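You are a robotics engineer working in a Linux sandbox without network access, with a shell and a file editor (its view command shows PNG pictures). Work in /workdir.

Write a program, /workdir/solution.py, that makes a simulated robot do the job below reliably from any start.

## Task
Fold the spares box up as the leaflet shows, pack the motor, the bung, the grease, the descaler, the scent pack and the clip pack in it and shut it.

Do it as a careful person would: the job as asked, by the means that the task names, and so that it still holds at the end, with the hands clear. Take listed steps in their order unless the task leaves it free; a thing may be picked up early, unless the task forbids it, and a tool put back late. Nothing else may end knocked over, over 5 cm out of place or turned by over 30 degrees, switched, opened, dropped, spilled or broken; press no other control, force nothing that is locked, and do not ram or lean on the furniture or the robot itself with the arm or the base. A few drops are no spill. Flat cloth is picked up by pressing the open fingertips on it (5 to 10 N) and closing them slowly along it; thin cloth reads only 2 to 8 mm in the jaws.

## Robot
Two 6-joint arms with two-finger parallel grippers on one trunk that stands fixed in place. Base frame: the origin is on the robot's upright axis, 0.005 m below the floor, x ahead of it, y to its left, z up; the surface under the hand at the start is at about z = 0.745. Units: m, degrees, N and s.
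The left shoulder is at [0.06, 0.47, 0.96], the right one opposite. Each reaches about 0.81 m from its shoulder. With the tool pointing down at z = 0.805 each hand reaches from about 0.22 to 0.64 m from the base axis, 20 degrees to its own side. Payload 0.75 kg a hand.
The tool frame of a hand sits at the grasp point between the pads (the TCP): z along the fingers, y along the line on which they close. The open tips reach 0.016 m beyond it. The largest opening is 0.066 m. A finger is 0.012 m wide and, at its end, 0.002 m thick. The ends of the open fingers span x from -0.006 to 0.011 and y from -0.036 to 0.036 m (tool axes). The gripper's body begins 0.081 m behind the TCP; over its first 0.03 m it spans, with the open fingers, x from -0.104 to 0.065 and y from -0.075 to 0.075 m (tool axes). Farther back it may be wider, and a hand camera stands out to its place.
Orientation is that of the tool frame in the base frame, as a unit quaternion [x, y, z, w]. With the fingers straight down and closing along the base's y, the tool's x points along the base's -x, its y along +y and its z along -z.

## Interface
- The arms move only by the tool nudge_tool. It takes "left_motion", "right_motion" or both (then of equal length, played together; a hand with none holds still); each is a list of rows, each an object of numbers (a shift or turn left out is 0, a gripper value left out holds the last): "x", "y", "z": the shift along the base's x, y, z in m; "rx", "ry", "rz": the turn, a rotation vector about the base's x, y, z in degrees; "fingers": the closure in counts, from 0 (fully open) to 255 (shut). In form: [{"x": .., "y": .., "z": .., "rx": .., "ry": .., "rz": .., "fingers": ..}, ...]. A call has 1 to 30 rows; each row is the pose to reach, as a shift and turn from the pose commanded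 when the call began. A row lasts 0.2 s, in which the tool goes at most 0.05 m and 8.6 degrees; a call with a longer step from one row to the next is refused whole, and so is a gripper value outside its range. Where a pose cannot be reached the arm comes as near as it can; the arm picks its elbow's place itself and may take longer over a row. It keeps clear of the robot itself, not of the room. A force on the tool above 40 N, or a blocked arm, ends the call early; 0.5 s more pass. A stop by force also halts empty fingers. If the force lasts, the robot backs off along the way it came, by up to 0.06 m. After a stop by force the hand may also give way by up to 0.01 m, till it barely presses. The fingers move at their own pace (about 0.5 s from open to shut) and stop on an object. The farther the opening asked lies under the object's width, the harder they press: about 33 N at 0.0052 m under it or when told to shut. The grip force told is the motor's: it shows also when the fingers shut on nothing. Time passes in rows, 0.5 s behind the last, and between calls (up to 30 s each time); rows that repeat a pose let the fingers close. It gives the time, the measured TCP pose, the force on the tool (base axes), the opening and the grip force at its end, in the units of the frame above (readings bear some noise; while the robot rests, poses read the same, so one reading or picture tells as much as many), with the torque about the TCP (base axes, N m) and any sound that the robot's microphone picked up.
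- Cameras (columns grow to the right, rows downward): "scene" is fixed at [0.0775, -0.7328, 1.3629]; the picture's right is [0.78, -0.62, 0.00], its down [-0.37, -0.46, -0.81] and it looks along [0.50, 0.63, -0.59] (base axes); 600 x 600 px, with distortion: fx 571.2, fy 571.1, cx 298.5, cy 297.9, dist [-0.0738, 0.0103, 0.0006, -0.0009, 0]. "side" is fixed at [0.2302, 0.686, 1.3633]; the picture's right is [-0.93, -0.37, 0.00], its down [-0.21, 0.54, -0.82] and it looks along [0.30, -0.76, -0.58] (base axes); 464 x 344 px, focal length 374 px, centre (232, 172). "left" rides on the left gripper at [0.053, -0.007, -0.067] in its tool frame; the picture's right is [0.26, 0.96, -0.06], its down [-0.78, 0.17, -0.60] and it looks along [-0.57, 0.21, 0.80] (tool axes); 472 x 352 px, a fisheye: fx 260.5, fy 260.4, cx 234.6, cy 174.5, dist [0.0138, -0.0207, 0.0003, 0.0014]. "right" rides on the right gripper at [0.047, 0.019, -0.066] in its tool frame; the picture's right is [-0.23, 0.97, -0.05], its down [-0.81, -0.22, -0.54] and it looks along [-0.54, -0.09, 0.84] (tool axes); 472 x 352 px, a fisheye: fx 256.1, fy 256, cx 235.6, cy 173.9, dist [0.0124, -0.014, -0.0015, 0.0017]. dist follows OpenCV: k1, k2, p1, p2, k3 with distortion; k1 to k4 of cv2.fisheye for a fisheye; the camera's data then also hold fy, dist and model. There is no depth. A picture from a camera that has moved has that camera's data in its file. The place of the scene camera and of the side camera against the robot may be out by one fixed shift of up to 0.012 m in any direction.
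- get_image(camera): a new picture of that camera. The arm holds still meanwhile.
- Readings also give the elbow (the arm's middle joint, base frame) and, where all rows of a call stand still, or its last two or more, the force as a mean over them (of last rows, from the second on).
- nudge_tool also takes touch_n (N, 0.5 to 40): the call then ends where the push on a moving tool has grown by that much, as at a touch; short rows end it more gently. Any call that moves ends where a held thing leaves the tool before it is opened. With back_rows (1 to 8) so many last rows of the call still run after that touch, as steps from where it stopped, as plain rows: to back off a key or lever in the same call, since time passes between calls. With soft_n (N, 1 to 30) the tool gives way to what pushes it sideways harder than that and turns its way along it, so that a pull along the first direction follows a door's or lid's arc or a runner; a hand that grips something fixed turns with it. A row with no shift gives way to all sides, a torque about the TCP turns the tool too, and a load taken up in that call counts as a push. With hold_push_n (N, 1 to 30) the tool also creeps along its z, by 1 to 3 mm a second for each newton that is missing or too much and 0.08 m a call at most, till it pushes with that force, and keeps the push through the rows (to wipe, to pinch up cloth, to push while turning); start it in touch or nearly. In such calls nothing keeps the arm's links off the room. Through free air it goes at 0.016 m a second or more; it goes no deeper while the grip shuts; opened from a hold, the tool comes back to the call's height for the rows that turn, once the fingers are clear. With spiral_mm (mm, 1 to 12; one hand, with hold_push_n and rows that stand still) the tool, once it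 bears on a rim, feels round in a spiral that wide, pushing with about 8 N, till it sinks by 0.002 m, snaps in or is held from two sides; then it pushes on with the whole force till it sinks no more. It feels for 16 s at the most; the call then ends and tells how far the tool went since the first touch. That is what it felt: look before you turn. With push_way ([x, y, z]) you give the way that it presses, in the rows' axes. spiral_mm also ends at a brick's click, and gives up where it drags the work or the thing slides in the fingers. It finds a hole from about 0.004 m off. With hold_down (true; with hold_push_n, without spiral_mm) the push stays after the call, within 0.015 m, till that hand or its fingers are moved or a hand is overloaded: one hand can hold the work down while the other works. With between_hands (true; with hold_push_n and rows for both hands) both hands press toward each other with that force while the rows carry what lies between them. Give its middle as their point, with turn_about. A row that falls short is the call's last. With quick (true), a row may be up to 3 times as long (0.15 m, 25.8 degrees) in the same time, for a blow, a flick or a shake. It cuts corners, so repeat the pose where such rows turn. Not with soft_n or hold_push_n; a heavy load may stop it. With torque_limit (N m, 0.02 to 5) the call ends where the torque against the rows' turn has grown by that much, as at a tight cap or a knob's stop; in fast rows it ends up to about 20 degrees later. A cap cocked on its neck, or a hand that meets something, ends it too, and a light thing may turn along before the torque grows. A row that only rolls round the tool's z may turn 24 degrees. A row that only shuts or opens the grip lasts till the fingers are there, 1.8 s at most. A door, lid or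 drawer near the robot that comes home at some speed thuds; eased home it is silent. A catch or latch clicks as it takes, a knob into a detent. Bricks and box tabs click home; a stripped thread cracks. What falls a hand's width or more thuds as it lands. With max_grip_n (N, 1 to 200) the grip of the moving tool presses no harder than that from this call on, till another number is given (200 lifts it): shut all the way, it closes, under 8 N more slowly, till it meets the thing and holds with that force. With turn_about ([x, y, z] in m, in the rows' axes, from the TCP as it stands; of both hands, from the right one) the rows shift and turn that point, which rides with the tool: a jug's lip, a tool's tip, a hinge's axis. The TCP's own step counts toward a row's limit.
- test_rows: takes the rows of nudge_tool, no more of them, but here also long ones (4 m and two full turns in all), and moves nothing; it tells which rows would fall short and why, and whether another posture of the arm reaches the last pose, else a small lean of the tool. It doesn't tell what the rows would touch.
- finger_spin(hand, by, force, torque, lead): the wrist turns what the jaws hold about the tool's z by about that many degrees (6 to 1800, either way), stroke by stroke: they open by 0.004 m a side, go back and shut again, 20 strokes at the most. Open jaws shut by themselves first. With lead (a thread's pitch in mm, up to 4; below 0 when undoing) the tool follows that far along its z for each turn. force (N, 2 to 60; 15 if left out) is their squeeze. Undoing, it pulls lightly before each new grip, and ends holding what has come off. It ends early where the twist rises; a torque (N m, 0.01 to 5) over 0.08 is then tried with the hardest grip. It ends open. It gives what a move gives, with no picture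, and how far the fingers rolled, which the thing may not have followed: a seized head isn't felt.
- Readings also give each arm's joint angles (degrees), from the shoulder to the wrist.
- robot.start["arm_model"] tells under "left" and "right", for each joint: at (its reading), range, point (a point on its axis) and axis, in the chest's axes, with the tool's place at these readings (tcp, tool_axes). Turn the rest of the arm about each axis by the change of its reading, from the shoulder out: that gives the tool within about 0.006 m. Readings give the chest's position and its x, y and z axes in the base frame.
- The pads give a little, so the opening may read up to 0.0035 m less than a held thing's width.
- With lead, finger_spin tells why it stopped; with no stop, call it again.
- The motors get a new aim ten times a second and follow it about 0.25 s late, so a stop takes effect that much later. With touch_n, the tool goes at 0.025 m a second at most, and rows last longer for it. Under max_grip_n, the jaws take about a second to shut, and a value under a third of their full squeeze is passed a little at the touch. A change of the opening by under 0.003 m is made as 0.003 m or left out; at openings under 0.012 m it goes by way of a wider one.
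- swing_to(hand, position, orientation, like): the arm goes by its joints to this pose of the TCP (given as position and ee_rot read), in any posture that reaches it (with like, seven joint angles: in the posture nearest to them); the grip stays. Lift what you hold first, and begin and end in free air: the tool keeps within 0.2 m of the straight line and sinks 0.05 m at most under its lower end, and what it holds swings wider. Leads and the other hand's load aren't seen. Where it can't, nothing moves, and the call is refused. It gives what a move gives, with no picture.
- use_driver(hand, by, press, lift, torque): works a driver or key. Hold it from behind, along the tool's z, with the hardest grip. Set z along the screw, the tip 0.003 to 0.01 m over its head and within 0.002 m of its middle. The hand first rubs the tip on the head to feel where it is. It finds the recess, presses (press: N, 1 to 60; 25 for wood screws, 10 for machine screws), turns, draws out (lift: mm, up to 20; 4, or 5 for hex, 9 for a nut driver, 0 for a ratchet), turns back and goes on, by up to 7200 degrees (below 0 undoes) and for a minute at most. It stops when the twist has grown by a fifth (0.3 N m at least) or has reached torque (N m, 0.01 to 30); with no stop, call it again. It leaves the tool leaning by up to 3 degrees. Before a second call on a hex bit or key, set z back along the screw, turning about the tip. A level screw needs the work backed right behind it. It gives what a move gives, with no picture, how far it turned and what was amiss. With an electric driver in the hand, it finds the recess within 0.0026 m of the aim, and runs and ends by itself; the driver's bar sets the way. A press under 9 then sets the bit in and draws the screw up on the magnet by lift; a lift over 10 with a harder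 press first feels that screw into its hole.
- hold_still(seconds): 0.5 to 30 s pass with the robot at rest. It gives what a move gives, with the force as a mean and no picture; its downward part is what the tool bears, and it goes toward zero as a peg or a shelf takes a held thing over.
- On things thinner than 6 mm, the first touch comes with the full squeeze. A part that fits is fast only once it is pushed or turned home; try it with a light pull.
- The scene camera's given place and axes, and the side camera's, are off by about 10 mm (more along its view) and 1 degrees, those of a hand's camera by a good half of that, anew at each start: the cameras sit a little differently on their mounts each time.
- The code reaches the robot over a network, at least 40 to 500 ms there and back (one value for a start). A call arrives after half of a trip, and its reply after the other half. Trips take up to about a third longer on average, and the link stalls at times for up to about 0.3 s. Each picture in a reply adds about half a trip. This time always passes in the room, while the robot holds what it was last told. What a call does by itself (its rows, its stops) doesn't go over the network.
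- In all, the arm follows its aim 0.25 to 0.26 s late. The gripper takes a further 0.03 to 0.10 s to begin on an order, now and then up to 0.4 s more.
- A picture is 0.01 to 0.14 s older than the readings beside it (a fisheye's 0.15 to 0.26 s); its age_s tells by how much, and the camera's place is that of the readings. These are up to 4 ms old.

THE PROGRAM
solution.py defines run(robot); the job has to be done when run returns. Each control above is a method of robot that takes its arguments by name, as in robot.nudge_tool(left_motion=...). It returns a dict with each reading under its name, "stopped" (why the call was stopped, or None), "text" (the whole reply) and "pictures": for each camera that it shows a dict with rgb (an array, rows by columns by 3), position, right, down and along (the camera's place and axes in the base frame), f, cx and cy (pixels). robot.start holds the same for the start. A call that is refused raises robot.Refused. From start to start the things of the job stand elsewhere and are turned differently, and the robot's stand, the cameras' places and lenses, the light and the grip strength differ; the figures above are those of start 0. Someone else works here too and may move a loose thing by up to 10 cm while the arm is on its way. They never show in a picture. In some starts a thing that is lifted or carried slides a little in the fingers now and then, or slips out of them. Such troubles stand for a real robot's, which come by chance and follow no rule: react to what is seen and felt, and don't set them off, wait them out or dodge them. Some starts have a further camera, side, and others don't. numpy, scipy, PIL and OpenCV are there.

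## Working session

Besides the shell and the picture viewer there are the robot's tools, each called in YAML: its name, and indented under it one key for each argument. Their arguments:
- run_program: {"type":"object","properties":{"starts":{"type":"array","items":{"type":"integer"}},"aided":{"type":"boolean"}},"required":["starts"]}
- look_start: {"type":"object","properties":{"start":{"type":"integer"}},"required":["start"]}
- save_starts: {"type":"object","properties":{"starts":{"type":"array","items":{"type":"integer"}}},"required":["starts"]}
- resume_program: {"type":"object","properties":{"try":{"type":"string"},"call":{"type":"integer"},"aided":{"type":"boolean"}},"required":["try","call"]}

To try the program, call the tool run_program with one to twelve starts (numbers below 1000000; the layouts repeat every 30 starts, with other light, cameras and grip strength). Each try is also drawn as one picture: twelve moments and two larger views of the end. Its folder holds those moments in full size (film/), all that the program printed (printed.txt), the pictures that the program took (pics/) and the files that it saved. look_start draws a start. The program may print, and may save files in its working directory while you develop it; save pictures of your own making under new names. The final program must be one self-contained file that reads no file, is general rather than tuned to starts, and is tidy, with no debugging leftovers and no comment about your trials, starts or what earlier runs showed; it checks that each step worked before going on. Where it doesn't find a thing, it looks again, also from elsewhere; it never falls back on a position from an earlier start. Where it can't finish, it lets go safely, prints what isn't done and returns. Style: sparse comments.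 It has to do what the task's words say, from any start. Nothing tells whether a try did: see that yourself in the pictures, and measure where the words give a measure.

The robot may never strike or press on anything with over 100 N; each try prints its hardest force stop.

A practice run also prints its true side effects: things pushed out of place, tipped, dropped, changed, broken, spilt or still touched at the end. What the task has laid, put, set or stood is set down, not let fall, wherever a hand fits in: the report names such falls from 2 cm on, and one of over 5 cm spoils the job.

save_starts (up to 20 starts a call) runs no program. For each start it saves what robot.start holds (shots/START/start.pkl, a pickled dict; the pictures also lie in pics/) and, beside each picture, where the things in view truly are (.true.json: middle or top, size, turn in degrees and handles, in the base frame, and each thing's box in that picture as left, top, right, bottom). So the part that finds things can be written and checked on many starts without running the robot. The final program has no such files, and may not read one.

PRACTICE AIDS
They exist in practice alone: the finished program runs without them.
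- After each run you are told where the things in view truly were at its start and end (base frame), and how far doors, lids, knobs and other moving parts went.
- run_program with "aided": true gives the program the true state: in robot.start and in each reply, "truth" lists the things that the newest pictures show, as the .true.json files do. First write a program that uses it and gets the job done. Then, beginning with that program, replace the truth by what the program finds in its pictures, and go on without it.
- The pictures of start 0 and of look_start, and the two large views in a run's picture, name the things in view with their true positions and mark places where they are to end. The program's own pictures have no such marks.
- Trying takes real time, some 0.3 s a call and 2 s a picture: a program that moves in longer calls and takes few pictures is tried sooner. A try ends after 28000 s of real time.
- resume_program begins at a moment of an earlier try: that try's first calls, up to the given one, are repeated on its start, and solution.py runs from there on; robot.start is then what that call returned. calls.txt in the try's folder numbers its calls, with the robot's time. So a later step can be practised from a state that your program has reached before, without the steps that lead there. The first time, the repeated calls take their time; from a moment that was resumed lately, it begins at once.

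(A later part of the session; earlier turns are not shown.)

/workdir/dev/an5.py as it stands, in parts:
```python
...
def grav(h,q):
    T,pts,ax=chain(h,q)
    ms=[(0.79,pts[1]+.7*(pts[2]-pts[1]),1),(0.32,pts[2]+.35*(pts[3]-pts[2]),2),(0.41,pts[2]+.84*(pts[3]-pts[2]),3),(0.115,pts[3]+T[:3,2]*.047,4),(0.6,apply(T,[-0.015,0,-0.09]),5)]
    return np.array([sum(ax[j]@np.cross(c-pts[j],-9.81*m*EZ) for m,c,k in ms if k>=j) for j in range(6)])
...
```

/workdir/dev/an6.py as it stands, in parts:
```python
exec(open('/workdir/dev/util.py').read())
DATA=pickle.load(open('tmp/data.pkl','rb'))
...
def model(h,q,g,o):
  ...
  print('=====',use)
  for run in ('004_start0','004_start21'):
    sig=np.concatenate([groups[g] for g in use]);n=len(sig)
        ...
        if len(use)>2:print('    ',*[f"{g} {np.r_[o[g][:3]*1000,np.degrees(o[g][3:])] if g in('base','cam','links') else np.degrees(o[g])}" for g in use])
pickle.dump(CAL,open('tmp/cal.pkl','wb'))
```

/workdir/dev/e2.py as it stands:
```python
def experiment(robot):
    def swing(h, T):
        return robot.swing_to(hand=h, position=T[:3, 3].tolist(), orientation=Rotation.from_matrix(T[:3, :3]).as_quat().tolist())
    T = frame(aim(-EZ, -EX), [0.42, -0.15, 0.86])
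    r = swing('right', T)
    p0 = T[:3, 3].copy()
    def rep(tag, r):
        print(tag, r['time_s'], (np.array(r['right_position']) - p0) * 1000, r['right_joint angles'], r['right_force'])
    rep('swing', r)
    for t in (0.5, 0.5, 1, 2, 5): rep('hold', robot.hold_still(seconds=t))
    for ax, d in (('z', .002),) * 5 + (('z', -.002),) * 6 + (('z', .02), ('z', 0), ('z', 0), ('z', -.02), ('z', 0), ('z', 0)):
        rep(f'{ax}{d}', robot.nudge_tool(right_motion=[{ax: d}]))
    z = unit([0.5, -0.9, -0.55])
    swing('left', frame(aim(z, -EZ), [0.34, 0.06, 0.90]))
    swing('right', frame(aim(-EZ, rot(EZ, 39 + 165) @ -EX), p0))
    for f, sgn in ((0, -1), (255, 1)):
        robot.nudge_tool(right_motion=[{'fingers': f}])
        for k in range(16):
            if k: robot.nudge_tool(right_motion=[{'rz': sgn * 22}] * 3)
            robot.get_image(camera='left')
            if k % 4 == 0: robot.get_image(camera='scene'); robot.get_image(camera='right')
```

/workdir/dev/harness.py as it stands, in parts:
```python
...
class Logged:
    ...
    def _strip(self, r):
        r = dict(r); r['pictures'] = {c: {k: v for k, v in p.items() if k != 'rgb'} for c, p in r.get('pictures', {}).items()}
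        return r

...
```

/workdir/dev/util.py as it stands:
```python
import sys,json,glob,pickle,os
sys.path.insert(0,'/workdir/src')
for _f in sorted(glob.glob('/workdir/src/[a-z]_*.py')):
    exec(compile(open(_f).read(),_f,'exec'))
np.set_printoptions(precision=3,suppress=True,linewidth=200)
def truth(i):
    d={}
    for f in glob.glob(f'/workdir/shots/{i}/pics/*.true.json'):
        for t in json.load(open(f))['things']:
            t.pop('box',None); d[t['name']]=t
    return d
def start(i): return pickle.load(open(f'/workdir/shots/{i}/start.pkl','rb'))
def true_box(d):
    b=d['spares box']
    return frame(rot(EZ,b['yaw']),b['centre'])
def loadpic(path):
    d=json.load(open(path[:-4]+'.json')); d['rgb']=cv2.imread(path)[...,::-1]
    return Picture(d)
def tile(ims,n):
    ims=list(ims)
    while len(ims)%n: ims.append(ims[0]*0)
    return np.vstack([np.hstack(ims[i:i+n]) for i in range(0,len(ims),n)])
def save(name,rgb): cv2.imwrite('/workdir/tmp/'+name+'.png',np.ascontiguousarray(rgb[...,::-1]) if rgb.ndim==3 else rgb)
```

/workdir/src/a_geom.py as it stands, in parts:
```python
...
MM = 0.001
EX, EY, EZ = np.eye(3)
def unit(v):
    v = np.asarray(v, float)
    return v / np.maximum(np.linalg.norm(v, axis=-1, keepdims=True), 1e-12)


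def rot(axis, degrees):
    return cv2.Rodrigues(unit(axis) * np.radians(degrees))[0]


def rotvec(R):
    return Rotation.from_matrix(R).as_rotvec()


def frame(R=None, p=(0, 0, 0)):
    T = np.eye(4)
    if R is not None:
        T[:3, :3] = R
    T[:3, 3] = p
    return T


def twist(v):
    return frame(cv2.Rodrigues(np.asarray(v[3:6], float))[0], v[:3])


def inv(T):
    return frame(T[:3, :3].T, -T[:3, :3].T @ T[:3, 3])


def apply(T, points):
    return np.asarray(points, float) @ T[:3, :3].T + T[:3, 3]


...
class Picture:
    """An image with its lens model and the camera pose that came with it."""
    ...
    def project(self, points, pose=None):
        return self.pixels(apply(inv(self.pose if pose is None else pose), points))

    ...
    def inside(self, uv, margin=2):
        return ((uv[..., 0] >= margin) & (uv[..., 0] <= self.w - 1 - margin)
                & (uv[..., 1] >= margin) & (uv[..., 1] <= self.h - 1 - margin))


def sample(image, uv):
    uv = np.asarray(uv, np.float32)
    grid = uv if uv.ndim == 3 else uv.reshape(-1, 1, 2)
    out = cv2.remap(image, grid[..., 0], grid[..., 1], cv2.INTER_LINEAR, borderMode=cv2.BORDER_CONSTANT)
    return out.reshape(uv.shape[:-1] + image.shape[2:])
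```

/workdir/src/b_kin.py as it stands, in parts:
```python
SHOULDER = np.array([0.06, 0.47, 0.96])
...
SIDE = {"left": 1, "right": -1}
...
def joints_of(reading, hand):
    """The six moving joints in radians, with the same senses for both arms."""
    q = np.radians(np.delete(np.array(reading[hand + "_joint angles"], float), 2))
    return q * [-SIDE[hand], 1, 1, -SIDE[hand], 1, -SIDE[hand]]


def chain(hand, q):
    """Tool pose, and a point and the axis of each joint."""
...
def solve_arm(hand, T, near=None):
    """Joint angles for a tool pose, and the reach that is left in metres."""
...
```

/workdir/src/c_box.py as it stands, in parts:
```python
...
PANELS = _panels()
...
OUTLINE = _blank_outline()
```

```bash
cd /workdir && cat > dev/an7.py <<'E'
src=open('/workdir/dev/an6.py').read()
exec(src[:src.index('CAL={}')])
CAL=pickle.load(open('tmp/cal.pkl','rb'))
L=pickle.load(open('runs/005_start0/log.pkl','rb'))
fs=sorted(glob.glob('runs/005_start0/pics/*_left.png'))[1:]
idx=[k for k,(n,kw,r) in enumerate(L) if n=='get_image' and kw['camera']=='left']
def tool(r,h):
    q=joints_of(r,h);T=chain(h,q)[0];T[:3,3]=r[h+'_position'];q=solve_arm(h,T,q)[0]
    return model(h,q,np.zeros(6),CAL['004_start0',h][0])
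st=1.5
xs,ys,zs=np.arange(-120,80,st),np.arange(-90,90,st),np.arange(-230,30,st)
G=np.stack(np.meshgrid(xs,ys,zs,indexing='ij'),-1).astype(np.float32)
rows=[]
for part in (range(0,16),range(16,32)):
    cnt=np.zeros(G.shape[:3],np.int8)
    for i in part:
        p=loadpic(fs[i]);r=L[idx[i]-1][2]
        C=inv(tool(r,'right'))@tool(r,'left')@CAL['004_start0','left'][1]
        m=cnt<2
        uv=p.project(G[m]*MM,C)
        v=ndimage.map_coordinates(p.rgb.max(2).astype(float),[uv[:,1],uv[:,0]],order=1)
        cnt[m]+=(v>75).astype(np.int8)
    V=cnt<2
    for z in (16,14,12,10,5,0,-10,-20,-30,-40,-50,-60,-70,-80,-90,-100,-110,-120,-130,-140,-150,-160,-180):
        sl=V[:,:,np.argmin(abs(zs-z))]
        if sl.any():
            ya=ys[sl.any(0)];print(z,'x',xs[sl.any(1)][[0,-1]],'y',ya[[0,-1]],'gap',ya[ya<=0][-1:],ya[ya>=0][:1])
    a=np.hstack([V.sum(1).T,V.sum(0).T]);rows.append(np.where(a>0,200-np.minimum(a*3,200),255).astype(np.uint8))
save('a',cv2.resize(np.hstack(rows),None,fx=3.75,fy=3.75,interpolation=cv2.INTER_NEAREST))
E
python3 dev/an7.py
```

```text
12 x [1.5 7.5] y [-36.  36.] gap [-34.5] [36.]
10 x [-1.5  7.5] y [-36.   37.5] gap [-34.5] [36.]
5 x [-4.5  9. ] y [-39.  39.] gap [-34.5] [36.]
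0 x [-6.  10.5] y [-42.  42.] gap [-36.] [36.]
-10 x [-10.5  12. ] y [-45.  45.] gap [-37.5] [36.]
-20 x [-15.   16.5] y [-49.5  49.5] gap [-37.5] [37.5]
-30 x [-19.5  19.5] y [-54.  54.] gap [-39.] [39.]
-40 x [-22.5  22.5] y [-55.5  57. ] gap [-40.5] [39.]
-50 x [-28.5  30. ] y [-57.  57.] gap [-40.5] [42.]
-60 x [-21.  21.] y [-61.5  60. ] gap [-39.] [39.]
-70 x [-21.  21.] y [-61.5  60. ] gap [-39.] [39.]
-80 x [-28.5  60. ] y [-75.   76.5] gap [0.] [0.]
-90 x [-39.   22.5] y [-75.   73.5] gap [0.] [0.]
-100 x [-106.5   21. ] y [-58.5  60. ] gap [0.] [0.]
-110 x [-111.   12.] y [-34.5  34.5] gap [0.] [0.]
-120 x [-105.    10.5] y [-31.5  28.5] gap [0.] [0.]
-130 x [-85.5  16.5] y [-25.5  21. ] gap [0.] [0.]
-140 x [-21.   16.5] y [-16.5  31.5] gap [0.] [0.]
-150 x [-18.   16.5] y [-22.5  31.5] gap [0.] [0.]
-160 x [-33.  24.] y [-21.   31.5] gap [0.] [0.]
-180 x [-21.   22.5] y [-21.   22.5] gap [0.] [0.]
14 x [3. 3.] y [1.5 1.5] gap [] [1.5]
12 x [-1.5  7.5] y [-1.5  3. ] gap [0.] [0.]
10 x [-3.   7.5] y [-3.  3.] gap [0.] [0.]
5 x [-4.5  9. ] y [-4.5  4.5] gap [0.] [0.]
0 x [-7.5 12. ] y [-7.5  7.5] gap [0.] [0.]
-10 x [-12.  15.] y [-12.   10.5] gap [0.] [0.]
-20 x [-16.5  19.5] y [-16.5  15. ] gap [0.] [0.]
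-30 x [-22.5  22.5] y [-19.5  19.5] gap [0.] [0.]
-40 x [-27.   28.5] y [-21.   22.5] gap [0.] [0.]
-50 x [-30.  30.] y [-22.5  24. ] gap [0.] [0.]
-60 x [-21.  21.] y [-28.5  28.5] gap [-3.] [3.]
-70 x [-21.   22.5] y [-28.5  28.5] gap [-4.5] [3.]
-80 x [-28.5  60. ] y [-75.   76.5] gap [0.] [0.]
-90 x [-39.  21.] y [-75.   73.5] gap [0.] [0.]
-100 x [-106.5   21. ] y [-55.5  58.5] gap [0.] [0.]
-110 x [-111.   12.] y [-34.5  34.5] gap [0.] [0.]
-120 x [-106.5   10.5] y [-30.  30.] gap [0.] [0.]
-130 x [-85.5  16.5] y [-25.5  21. ] gap [0.] [0.]
-140 x [-21.   16.5] y [-18.  33.] gap [0.] [0.]
-150 x [-19.5  18. ] y [-19.5  33. ] gap [0.] [0.]
-160 x [-30.  24.] y [-19.5  31.5] gap [0.] [0.]
-180 x [-21.   22.5] y [-21.  21.] gap [0.] [0.]
```

View /workdir/tmp/a.png

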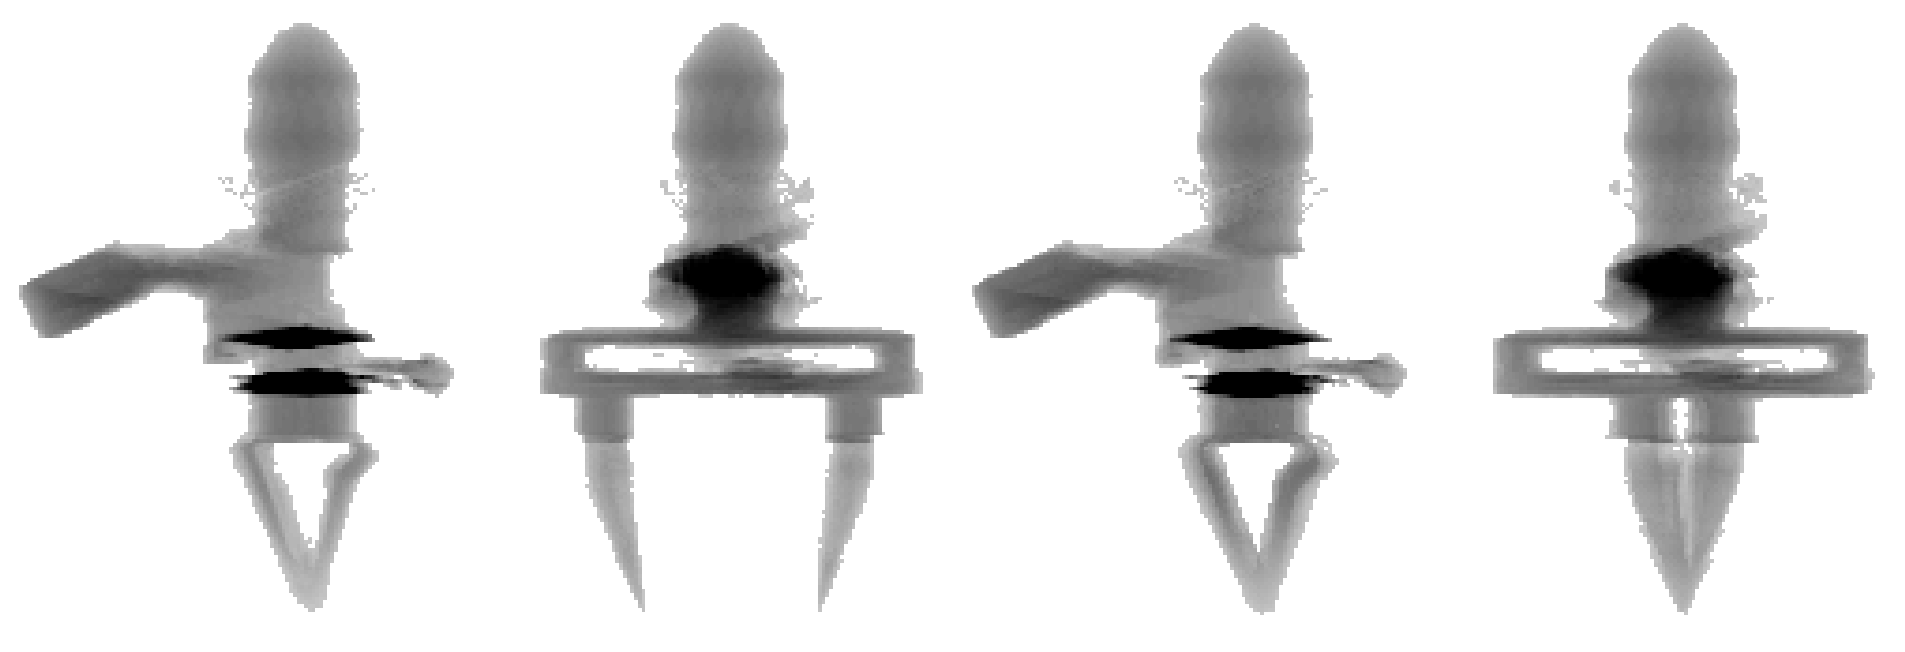

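```bash
cd /workdir && cat > dev/an8.py <<'E'
exec(open('/workdir/dev/an5.py').read().split('for run in')[0])
for run in ('004_start0','004_start21'):
    L=pickle.load(open(f'runs/{run}/log.pkl','rb'))
    D={h:[] for h in SIDE}
    for i,(n,kw,r) in enumerate(L[:-1]):
        if n=='swing_to' and 'refused' not in r:
            h=kw['hand'];T=frame(Rotation.from_quat(kw['orientation']).as_matrix(),kw['position'])
            if L[i+1][0]=='hold_still':
                r2=L[i+1][2]
                q=joints_of(r2,h);qc=solve_arm(h,T,q)[0];Tt,pts,ax=chain(h,q)
                D[h].append([q-qc,np.cross(ax,Tt[:3,3]-pts)@r2[h+'_mean force'],np.cross(ax,pts[3]-pts)@r2[h+'_mean force'],ax@r2[h+'_wrist_torque'],grav(h,q)])
    for h in D:
        d=np.array(D[h]);print(run,h)
        for j in range(6):
            e,t1,t2,t3,g=d[:,:,j].T
            A=np.c_[t1,t2,t3,g];c=np.linalg.lstsq(A,np.degrees(e),rcond=None)[0]
            print(j,c,np.std(np.degrees(e)-A@c).round(2),np.degrees(e).std().round(2))
E
python3 dev/an8.py
```

```text
004_start0 left
0 [-0.074  1.138 -0.07   0.   ] 0.1 0.2
1 [-0.01   0.477  0.396  0.14 ] 0.08 0.52
2 [0.086 0.274 1.145 0.151] 0.13 0.44
3 [ 0.339 -0.     0.625  0.638] 0.29 0.33
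4 [ 0.02  -0.     0.079  0.446] 0.16 0.16
5 [-0.    -0.     3.205 -1.819] 0.29 0.41
004_start0 right
0 [-0.093  1.283  1.091  0.   ] 0.1 0.31
1 [0.014 0.489 0.667 0.139] 0.07 0.53
2 [0.143 0.149 0.172 0.134] 0.11 0.4
3 [-0.191 -0.     0.516  1.186] 0.17 0.3
4 [-0.03  -0.     0.673  0.884] 0.15 0.24
5 [ 0.    -0.     3.512  2.859] 0.33 0.48
004_start21 left
0 [0.024 0.941 0.579 0.   ] 0.13 0.23
1 [-0.043  0.517  0.522  0.14 ] 0.09 0.46
2 [0.118 0.302 0.55  0.159] 0.13 0.47
3 [-0.345  0.     0.581  0.731] 0.16 0.19
4 [-0.074  0.     0.031  0.953] 0.13 0.2
5 [ 0.     0.     4.123 -0.513] 0.23 0.35
004_start21 right
0 [0.014 1.026 0.999 0.   ] 0.15 0.26
1 [0.035 0.482 0.678 0.14 ] 0.1 0.62
2 [-0.021  0.628  0.901  0.153] 0.21 0.44
3 [-0.156  0.     1.216  0.938] 0.25 0.33
4 [0.025 0.    0.895 0.424] 0.2 0.21
5 [-0.     0.     3.023 -1.962] 0.27 0.39
```

```bash
cd /workdir && cat > src/d_arms.py <<'E'
class Trouble(Exception):
    """A step did not work."""


MAX_OPENING = 0.066
SAG = np.radians([0, 0.168, 0.158, 0.8, 0.7, 0])
FRICTION = np.radians([0.22, 0.1, 0.3, 0.12, 0.06, 0.3])
LOAD_FRICTION = np.radians([0, 0.09, 0.035, 0, 0, 0])


def gravity_torque(hand, q):
    tool, points, axes = chain(hand, q)
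    masses = np.array([0, 0.79, 0.32, 0.41, 0.115, 0.6])
    forearm = points[3] - points[2]
    centres = np.array([points[0], points[1] + 0.7 * (points[2] - points[1]), points[2] + 0.35 * forearm,
                        points[2] + 0.84 * forearm, points[3] + 0.047 * axes[5], apply(tool, [-0.015, 0, -0.09])])
    carried = np.cumsum(masses[::-1])[::-1]
    lever = np.cumsum((masses[:, None] * centres)[::-1], 0)[::-1] - carried[:, None] * points
    return 9.81 * (axes[:, 1] * lever[:, 0] - axes[:, 0] * lever[:, 1])


def between(A, B, t):
    turn = cv2.Rodrigues(rotvec(B[:3, :3] @ A[:3, :3].T) * t)[0]
    return frame(turn @ A[:3, :3], A[:3, 3] + t * (B[:3, 3] - A[:3, 3]))


def apart(A, B):
    """Distance in metres and angle in degrees between two poses."""
    cosine = (np.trace(B[:3, :3] @ A[:3, :3].T) - 1) / 2
    return np.linalg.norm(B[:3, 3] - A[:3, 3]), np.degrees(np.arccos(np.clip(cosine, -1, 1)))


class Arm:
    """One arm: its readings, what it was told, and where it truly is."""

    def __init__(self, hand, start):
        self.hand = hand
        self.shoulder = SHOULDER * [1, SIDE[hand], 1]
        self.errors = np.zeros(17)
        self.read(start)
        self.mount = inv(chain(hand, self.q)[0]) @ Picture(start["pictures"][hand]).pose
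        self.told = self.q - SAG * gravity_torque(hand, self.q)
        self.way = np.zeros(6)
        self.sag, self.drag = np.ones(6), np.ones(6)
        self.lags = []
        self.asked = self.opening

    def read(self, reading):
        q = joints_of(reading, self.hand)
        T = chain(self.hand, q)[0]
        T[:3, 3] = reading[self.hand + "_position"]
        self.q = np.r_[solve_arm(self.hand, T, q)[0][:3], q[3:]]
        self.opening = reading[self.hand + "_opening"]
        self.force = np.array(reading.get(self.hand + "_mean force", reading[self.hand + "_force"]))

    def base(self, errors):
        return frame(None, self.shoulder) @ twist(np.append(errors[:5], 0)) @ frame(None, -self.shoulder)

    def tool(self, q=None, errors=None):
        errors = self.errors if errors is None else errors
        return self.base(errors) @ chain(self.hand, (self.q if q is None else q) + errors[5:11])[0]

    def lens(self, errors=None):
        return self.mount @ twist((self.errors if errors is None else errors)[11:])

    def solve(self, T, near=None):
        offsets = self.errors[5:11]
        q, spare = solve_arm(self.hand, inv(self.base(self.errors)) @ T, None if near is None else near + offsets)
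        return q - offsets, spare

    def lag(self, q, way):
        """How far the joints stay off their aim when they move that way."""
        load = gravity_torque(self.hand, q)
        return self.sag * SAG * load - way * self.drag * (FRICTION + LOAD_FRICTION * np.abs(load))

    def learn_lag(self, moved):
        load = gravity_torque(self.hand, self.q)
        terms = [SAG * load, -self.way * (FRICTION + LOAD_FRICTION * np.abs(load)), self.q - self.told]
        self.lags = self.lags[-40:] + [np.array(terms) * moved]
        for j, data in enumerate(np.degrees(self.lags).transpose(2, 0, 1)):
            data = np.vstack([data, [[0.4, 0, 0.4], [0, 0.2, 0.2]]])
            self.sag[j], self.drag[j] = np.clip(np.linalg.lstsq(data[:, :2], data[:, 2], rcond=None)[0], 0, 2.5)

    def route(self, poses, step, turn, start=None):
        """Joint angles along straight lines through the poses."""
        route = [self.q if start is None else start]
        A = self.tool(route[0])
        for B in poses:
            distance, angle = apart(A, B)
            count = max(1, int(np.ceil(max(distance / step, angle / turn))))
            for i in range(count):
                route.append(self.solve(between(A, B, (i + 1) / count), route[-1])[0])
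            A = B
        return route[1:]

    def aims(self, route):
        """What the joints have to be told in order to follow the route."""
        aims, at = [], self.q.copy()
        for q in route:
            moving = np.abs(q - at) > np.radians(0.03)
            self.way = np.where(moving, np.sign(q - at), self.way)
            at = np.where(moving, q, at)
            aims.append(q - self.lag(q, self.way))
        return aims


def closure(opening):
    return float(np.clip(255 * (1 - opening / MAX_OPENING), 0, 255))


class Rig:
    """Both arms and the cameras."""

    def __init__(self, robot):
        self.robot = robot
        self.arms = {hand: Arm(hand, robot.start) for hand in SIDE}
        self.reply = robot.start

    def other(self, arm):
        return self.arms["left" if arm.hand == "right" else "right"]

    def _note(self, reply):
        self.reply = reply
        for arm in self.arms.values():
            arm.read(reply)

    def send(self, aims, openings=None, **options):
        """Play joint aims, {arm: [q, ...]}, and openings, {arm: [m, ...]}, as rows."""
        openings = openings or {}
        count = max(map(len, aims.values()))
        for first in range(0, count, 30):
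            motions = {}
            for arm, qs in aims.items():
                origin, rows = chain(arm.hand, arm.told)[0], []
                for i in range(first, min(first + 30, count)):
                    T = chain(arm.hand, qs[min(i, len(qs) - 1)])[0]
                    values = np.r_[T[:3, 3] - origin[:3, 3], np.degrees(rotvec(T[:3, :3] @ origin[:3, :3].T))]
                    rows.append(dict(zip(("x", "y", "z", "rx", "ry", "rz"), values.tolist())))
                    if arm in openings:
                        arm.asked = openings[arm][min(i, len(openings[arm]) - 1)]
                        rows[-1]["fingers"] = closure(arm.asked)
                motions[arm.hand + "_motion"] = rows
            self._note(self.robot.nudge_tool(**motions, **options))
            for arm, qs in aims.items():
                arm.told = qs[min(first + 30, len(qs)) - 1]
            if self.reply["stopped"] or "short" in self.reply["text"]:
                print("STOP", self.reply["stopped"], [l for l in self.reply["text"].splitlines() if "short" in l])

    def follow(self, arm, poses, step=0.02, turn=6, opening=None, rest=1):
        route = arm.route(poses, step, turn)
        self.send({arm: arm.aims(route + route[-1:] * rest)}, None if opening is None else {arm: [opening]})
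        return route

    def settle(self, arm, T, within=0.7 * MM, tries=3):
        """Correct a pose in free air."""
        goal = arm.solve(T, arm.q)[0]
        for _ in range(tries):
            if apart(arm.tool(), T)[0] < within:
                break
            miss = goal - arm.q
            way = np.where(np.abs(miss) > np.radians(0.05), np.sign(miss), arm.way)
            told = np.where(way == arm.way, arm.told + miss, goal - arm.lag(goal, 0.9 * way))
            arm.way = way
            self.send({arm: [told] * 2})

    def go(self, arm, T, opening=None, exact=False, step=0.025):
        before = arm.q
        route = [before] + self.follow(arm, [T], step=step, opening=opening, rest=2)
        arm.learn_lag((route[-1] - route[max(0, len(route) - 4)]) * arm.way > np.radians(0.7))
        if exact:
            self.settle(arm, T)

    def swing(self, arm, T):
        q = arm.solve(T)[0]
        arm.way = np.sign(q - arm.q)
        told = q - arm.lag(q, arm.way)
        T = chain(arm.hand, told)[0]
        like = np.insert(np.degrees(told) * [-SIDE[arm.hand], 1, 1, -SIDE[arm.hand], 1, -SIDE[arm.hand]], 2, 0)
        self._note(self.robot.swing_to(hand=arm.hand, position=T[:3, 3].tolist(), like=like.tolist(),
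                                       orientation=Rotation.from_matrix(T[:3, :3]).as_quat().tolist()))
        arm.told = told

    def fingers(self, arm, opening, **options):
        self.send({arm: [arm.told] * 2}, {arm: [opening]}, **options)

    def look(self, arm):
        picture = Picture(self.robot.get_image(camera=arm.hand)["pictures"][arm.hand])
        picture.q = solve_arm(arm.hand, picture.pose @ inv(arm.mount), arm.q)[0]
        picture.arm = arm
        picture.pose = arm.tool(picture.q) @ arm.lens()
        return picture
E
cat > src/e_blank.py <<'E'
NOMINAL_TABLE = 0.743
ERROR_SPREAD = np.r_[[5 * MM, 5 * MM, 1.5 * MM], np.radians([0.5, 0.5, 1.5, 0.8, 0.8, 3, 3, 3]),
                     [4 * MM] * 3, np.radians([0.3] * 3)]


def smooth(picture, sigma=0.8):
    return cv2.GaussianBlur(picture.rgb.astype(np.float32), (0, 0), sigma)


def redness(rgb):
    return np.log((rgb[..., 0] + 8) / (rgb[..., 1] + 8))


def dark_parts(rgb):
    """The robot's own black parts, a little enlarged."""
    kernel = np.ones((7, 7), np.uint8)
    return cv2.dilate(cv2.morphologyEx((rgb.max(2) < 45).astype(np.uint8), cv2.MORPH_OPEN, kernel), kernel)


def card_threshold(rgb):
    """The redness that parts the card from the table."""
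    values = np.clip(redness(rgb)[rgb.max(2) > 50] * 160 + 128, 0, 255).astype(np.uint8)
    level = cv2.threshold(values.reshape(1, -1), 0, 255, cv2.THRESH_OTSU)[0]
    return float(np.clip((level - 128) / 160, -0.15, 0.2))


def spot_blank(picture, level=NOMINAL_TABLE, cell=5 * MM):
    """Rough pose of the flat blank in one picture, and a score for it."""
    rgb = smooth(picture)
    limit = card_threshold(rgb)
    xs, ys = np.arange(-0.1, 1.0, cell), np.arange(-0.7, 0.7, cell)
    grid = np.stack([*np.meshgrid(xs, ys), np.full((len(ys), len(xs)), level)], -1)
    card = (redness(rgb) > limit) & (rgb[..., 0] > 1.08 * rgb[..., 2])
    vote = (np.where(card, 1, np.where(redness(rgb) < limit, -1, -0.5)) * (dark_parts(rgb) == 0)).astype(np.float32)
    top = sample(vote, picture.project(grid)) * (apply(inv(picture.pose), grid)[..., 2] > 0.05)
    half = int(0.37 / cell)
    shape = np.zeros((2 * half + 1,) * 2, np.uint8)
    for panel in PANELS.values():
        cv2.fillPoly(shape, [np.round(panel[3] / cell + half).astype(np.int32)], 1)
    band = np.ones((9, 9), np.uint8)
    template = (2.0 * shape - cv2.dilate(shape, band) - 0.7 * cv2.erode(shape, band)).astype(np.float32)
    best = (-1, None)
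    for yaw in range(-180, 180, 4):
        turned = cv2.warpAffine(template, cv2.getRotationMatrix2D((half, half), -yaw, 1), template.shape)
        _, score, _, (i, j) = cv2.minMaxLoc(cv2.matchTemplate(top.astype(np.float32), turned, cv2.TM_CCORR))
        if score > best[0]:
            best = score, frame(rot(EZ, yaw), [xs[i + half], ys[j + half], level])
    return best[1], best[0] / np.abs(template).sum()


def image_normals(picture, points, normals, tangents, pose):
    uv = picture.project(points, pose)
    along = unit(picture.project(points + tangents * MM, pose) - uv)
    across = np.column_stack([along[:, 1], -along[:, 0]])
    return uv, across * np.sign(((picture.project(points + normals * MM, pose) - uv) * across).sum(1))[:, None]


def peaks(scores, allowed, offsets):
    """Per row the strongest allowed peak: its place and its height."""
    rows = np.arange(len(scores))
    crest = np.zeros_like(allowed)
    crest[:, 1:-1] = (scores[:, 1:-1] >= scores[:, :-2]) & (scores[:, 1:-1] > scores[:, 2:])
    rated = np.where(allowed & crest, scores, 0)
    k = np.clip(rated.argmax(1), 1, scores.shape[1] - 2)
    a, b, c = scores[rows, k - 1], scores[rows, k], scores[rows, k + 1]
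    shift = np.clip(0.5 * (a - c) / np.minimum(a - 2 * b + c, -1e-6), -1, 1)
    return offsets[k] + shift * (offsets[1] - offsets[0]), rated[rows, k]


def fit_blank(picture, view, reach=30):
    """Camera pose in the frame of the flat blank and its weight matrix, or None."""
    points, normals = OUTLINE
    rgb = smooth(picture)
    red, limit = redness(rgb), card_threshold(rgb)
    strength, dark = rgb @ np.float32([1, -0.7, 0]), dark_parts(rgb).astype(np.float32)
    for span in [r for r in (45, 30, 20, 12, 7, 4, 3) if r <= reach]:
        uv, across = image_normals(picture, points, normals, np.cross(normals, EZ), view)
        offsets = np.arange(-span - 3, span + 3.01, 0.5)
        lines = uv[:, None] + across[:, None] * offsets[:, None]
        profile, colour = sample(strength, lines), sample(red, lines)
        allowed = ((colour[:, :-12] > limit) & (colour[:, 12:] < colour[:, :-12] - 0.1)
                   & (sample(dark, lines)[:, 6:-6] < 0.5) & picture.inside(lines[:, 6:-6], 5))
        shift, height = peaks(profile[:, 4:-8] - profile[:, 8:-4], allowed, offsets[6:-6])
        found = height > 6
        if found.sum() < 40:
            return None
        seen = (uv + across * shift[:, None])[found]
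        fit = least_squares(lambda x: ((picture.project(points[found], view @ twist(x)) - seen) * across[found]).sum(1),
                            np.zeros(6), loss="cauchy", f_scale=max(0.5, span / 6), x_scale=[MM] * 3 + [0.004] * 3,
                            max_nfev=15)
        view = view @ twist(fit.x)
    close = np.abs(fit.fun) < 1
    expected = (picture.inside(uv, 5) & (sample(dark, uv) < 0.5)).sum()
    if close.sum() < max(60, 0.55 * expected):
        return None
    spread = 0.7 ** 2 * np.linalg.inv(fit.jac[close].T @ fit.jac[close]) + np.diag([0.25 * MM] * 3 + [0.001] * 3) ** 2
    return view, np.linalg.cholesky(np.linalg.inv(spread)).T


def calibrate(arms, box, sightings):
    """Fit the arms' errors and the blank's pose to (picture, view, weight) sightings."""
    size = len(ERROR_SPREAD)

    def placed(x):
        return box @ frame(rot(EZ, x[-1]), x[-4:-1] * 0.01)

    def misses(x):
        errors = {arm: x[i * size:(i + 1) * size] * ERROR_SPREAD for i, arm in enumerate(arms)}
        lenses = {arm: arm.lens(errors[arm]) for arm in arms}
        bases = {arm: inv(placed(x)) @ arm.base(errors[arm]) for arm in arms}
        rows = []
        for picture, view, weight in sightings:
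            arm = picture.arm
            D = inv(view) @ bases[arm] @ chain(arm.hand, picture.q + errors[arm][5:11])[0] @ lenses[arm]
            rows.append(weight @ np.r_[D[:3, 3], (D[[2, 0, 1], [1, 2, 0]] - D[[1, 2, 0], [2, 0, 1]]) / 2])
        return np.array(rows)

    x = np.concatenate([arm.errors / ERROR_SPREAD for arm in arms] + [np.zeros(4)])
    trust = np.ones((len(sightings), 1))
    for turn in range(5):
        now = misses(x)
        if turn > 1:
            trust = 1 / np.sqrt(1 + (now ** 2).mean(1, keepdims=True) / 6)
        slopes = np.array([((misses(x + 1e-4 * e) - now) * trust).ravel() / 1e-4 for e in np.eye(len(x))]).T
        x = x - np.linalg.lstsq(np.vstack([slopes, np.eye(len(x))[:-4]]), np.r_[(now * trust).ravel(), x[:-4]],
                                rcond=None)[0]
    for i, arm in enumerate(arms):
        arm.errors = x[i * size:(i + 1) * size] * ERROR_SPREAD
    return placed(x), np.sqrt((misses(x) ** 2).mean(1))
E
cat > dev/an9.py <<'E'
exec(open('/workdir/dev/util.py').read())
import time
ims=[]
for i in range(30):
    s=start(i);B=true_box(truth(i));line=f'{i:2d}'
    for c in ('scene','left','right'):
        p=Picture(s['pictures'][c]);t=time.time()
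        b,sc=spot_blank(p);d=apart(b,B)
        f=fit_blank(p,inv(b)@p.pose,20)
        line+=f' | {c} {sc:.2f} {d[0]*1000:4.0f} {d[1]:4.0f} '+('none   ' if f is None else '%3.0f %.1f'%(apart(B@f[0],p.pose)[0]*1000,apart(B@f[0],p.pose)[1]))
        if c=='scene':
            if f is not None: p.pose=B@f[0]
            Y,X=np.meshgrid(np.arange(.75,-.75,-.004),np.arange(1.0,0,-.004))
            im=sample(p.rgb,p.project(np.stack([X,Y,X*0+B[2,3]],-1)))
            for sg in(-1,1):cv2.circle(im,(int((.75-sg*.47)/.004),int(.94/.004)),int(.6/.004),(255,255,0))
            cv2.putText(im,str(i),(5,20),0,.6,(255,255,255),2);ims.append(im)
    print(line)
print(time.time()-t)
save('a',tile(ims,5))
E
python3 dev/an9.py
```

```text
 0 | scene 0.80   10    3   9 1.3 | left 0.73   16    3   4 3.1 | right 0.58   31    1  12 6.4
 1 | scene 0.75   16    1  13 0.2 | left 0.58    5    3   9 3.8 | right 0.26   24    1   7 2.2
 2 | scene 0.80   26    2  11 1.1 | left 0.53   18    2   3 2.7 | right 0.47   22    2   8 4.0
 3 | scene 0.76   21    1  11 0.9 | left 0.75   19    3   6 4.0 | right 0.36   18    1  10 2.5
 4 | scene 0.74   23    2  12 1.3 | left 0.58   17    2   8 3.0 | right 0.52   13    6  13 6.9
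 5 | scene 0.85   27    1  23 0.7 | left 0.58   24    1   8 3.6 | right 0.60   24    3  10 3.2
 6 | scene 0.77   32    0  22 1.7 | left 0.60   24    0  11 2.7 | right 0.63   17    4   7 5.8
 7 | scene 0.81   12    0  12 0.5 | left 0.61   16    4  13 4.1 | right 0.59   37    4  11 5.7
 8 | scene 0.74   34    1   9 0.4 | left 0.58   14    1   7 1.1 | right 0.55   40    3  14 6.7
 9 | scene 0.76   13    2  23 1.1 | left 0.49   18    2  11 3.5 | right 0.45    8    2   8 1.2
10 | scene 0.84   45    1  13 0.7 | left 0.71   59    5   6 7.7 | right 0.56   15    1   9 1.5
11 | scene 0.62   42    1  12 1.5 | left 0.37   26    7  14 1.7 | right 0.56   14    3   7 1.3
12 | scene 0.61   22    2  11 0.4 | left 0.33   11    2  19 4.0 | right 0.40   22    6   4 4.2
13 | scene 0.86   25    1  13 0.5 | left 0.73    5    7  12 4.9 | right 0.10  295  167 none   
14 | scene 0.61   29    2  40 1.0 | left 0.65   13    2   8 2.2 | right 0.48  122  178 none   
15 | scene 0.70   45    1  14 1.0 | left 0.70   12    1   3 1.1 | right 0.32  148  173 none   
16 | scene 0.73   19    0  19 1.3 | left 0.38   25    0  10 1.9 | right 0.35  143  180 none   
17 | scene 0.57   31    2  24 1.9 | left 0.61   29    2  12 2.2 | right 0.42   12    2  14 3.1
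18 | scene 0.81    8    0  29 1.3 | left 0.54   38    0  12 4.0 | right 0.43    9    0  11 3.3
19 | scene 0.65   18    1   9 0.7 | left 0.59   34    7  11 5.3 | right 0.46   20    3   6 4.2
20 | scene 0.81   21    2   2 1.0 | left 0.07   36    2 none    | right 0.19  322   62 none   
21 | scene 0.87   26    2  12 1.6 | left 0.73   35    6   9 5.8 | right 0.49   14    2   9 3.3
22 | scene 0.76   26    1  33 1.6 | left 0.63   36    3   9 4.9 | right 0.33   23    7  19 4.8
23 | scene 0.72   26    1  12 1.3 | left 0.40   26    1  18 2.8 | right 0.25   25    5  10 4.7
24 | scene 0.64   11    2  11 0.7 | left 0.45   11    2  15 3.5 | right 0.65   21    2   8 3.8
25 | scene 0.84   42    0  27 1.7 | left 0.65   13    4  13 3.4 | right 0.51   18    0  12 3.0
26 | scene 0.82   22    1  23 1.0 | left 0.70   10    1   5 2.3 | right 0.45    5    3  11 4.1
27 | scene 0.57   29    1  20 0.5 | left 0.28    5    1  12 2.8 | right 0.52    6    1   5 2.1
28 | scene 0.83   24    4   3 1.9 | left 0.65    3    4  16 3.8 | right 0.42   20    0   8 2.7
29 | scene 0.81   27    2   7 1.0 | left 0.58   11    2  16 4.8 | right 0.47   11    6   8 3.9
0.20612096786499023
```

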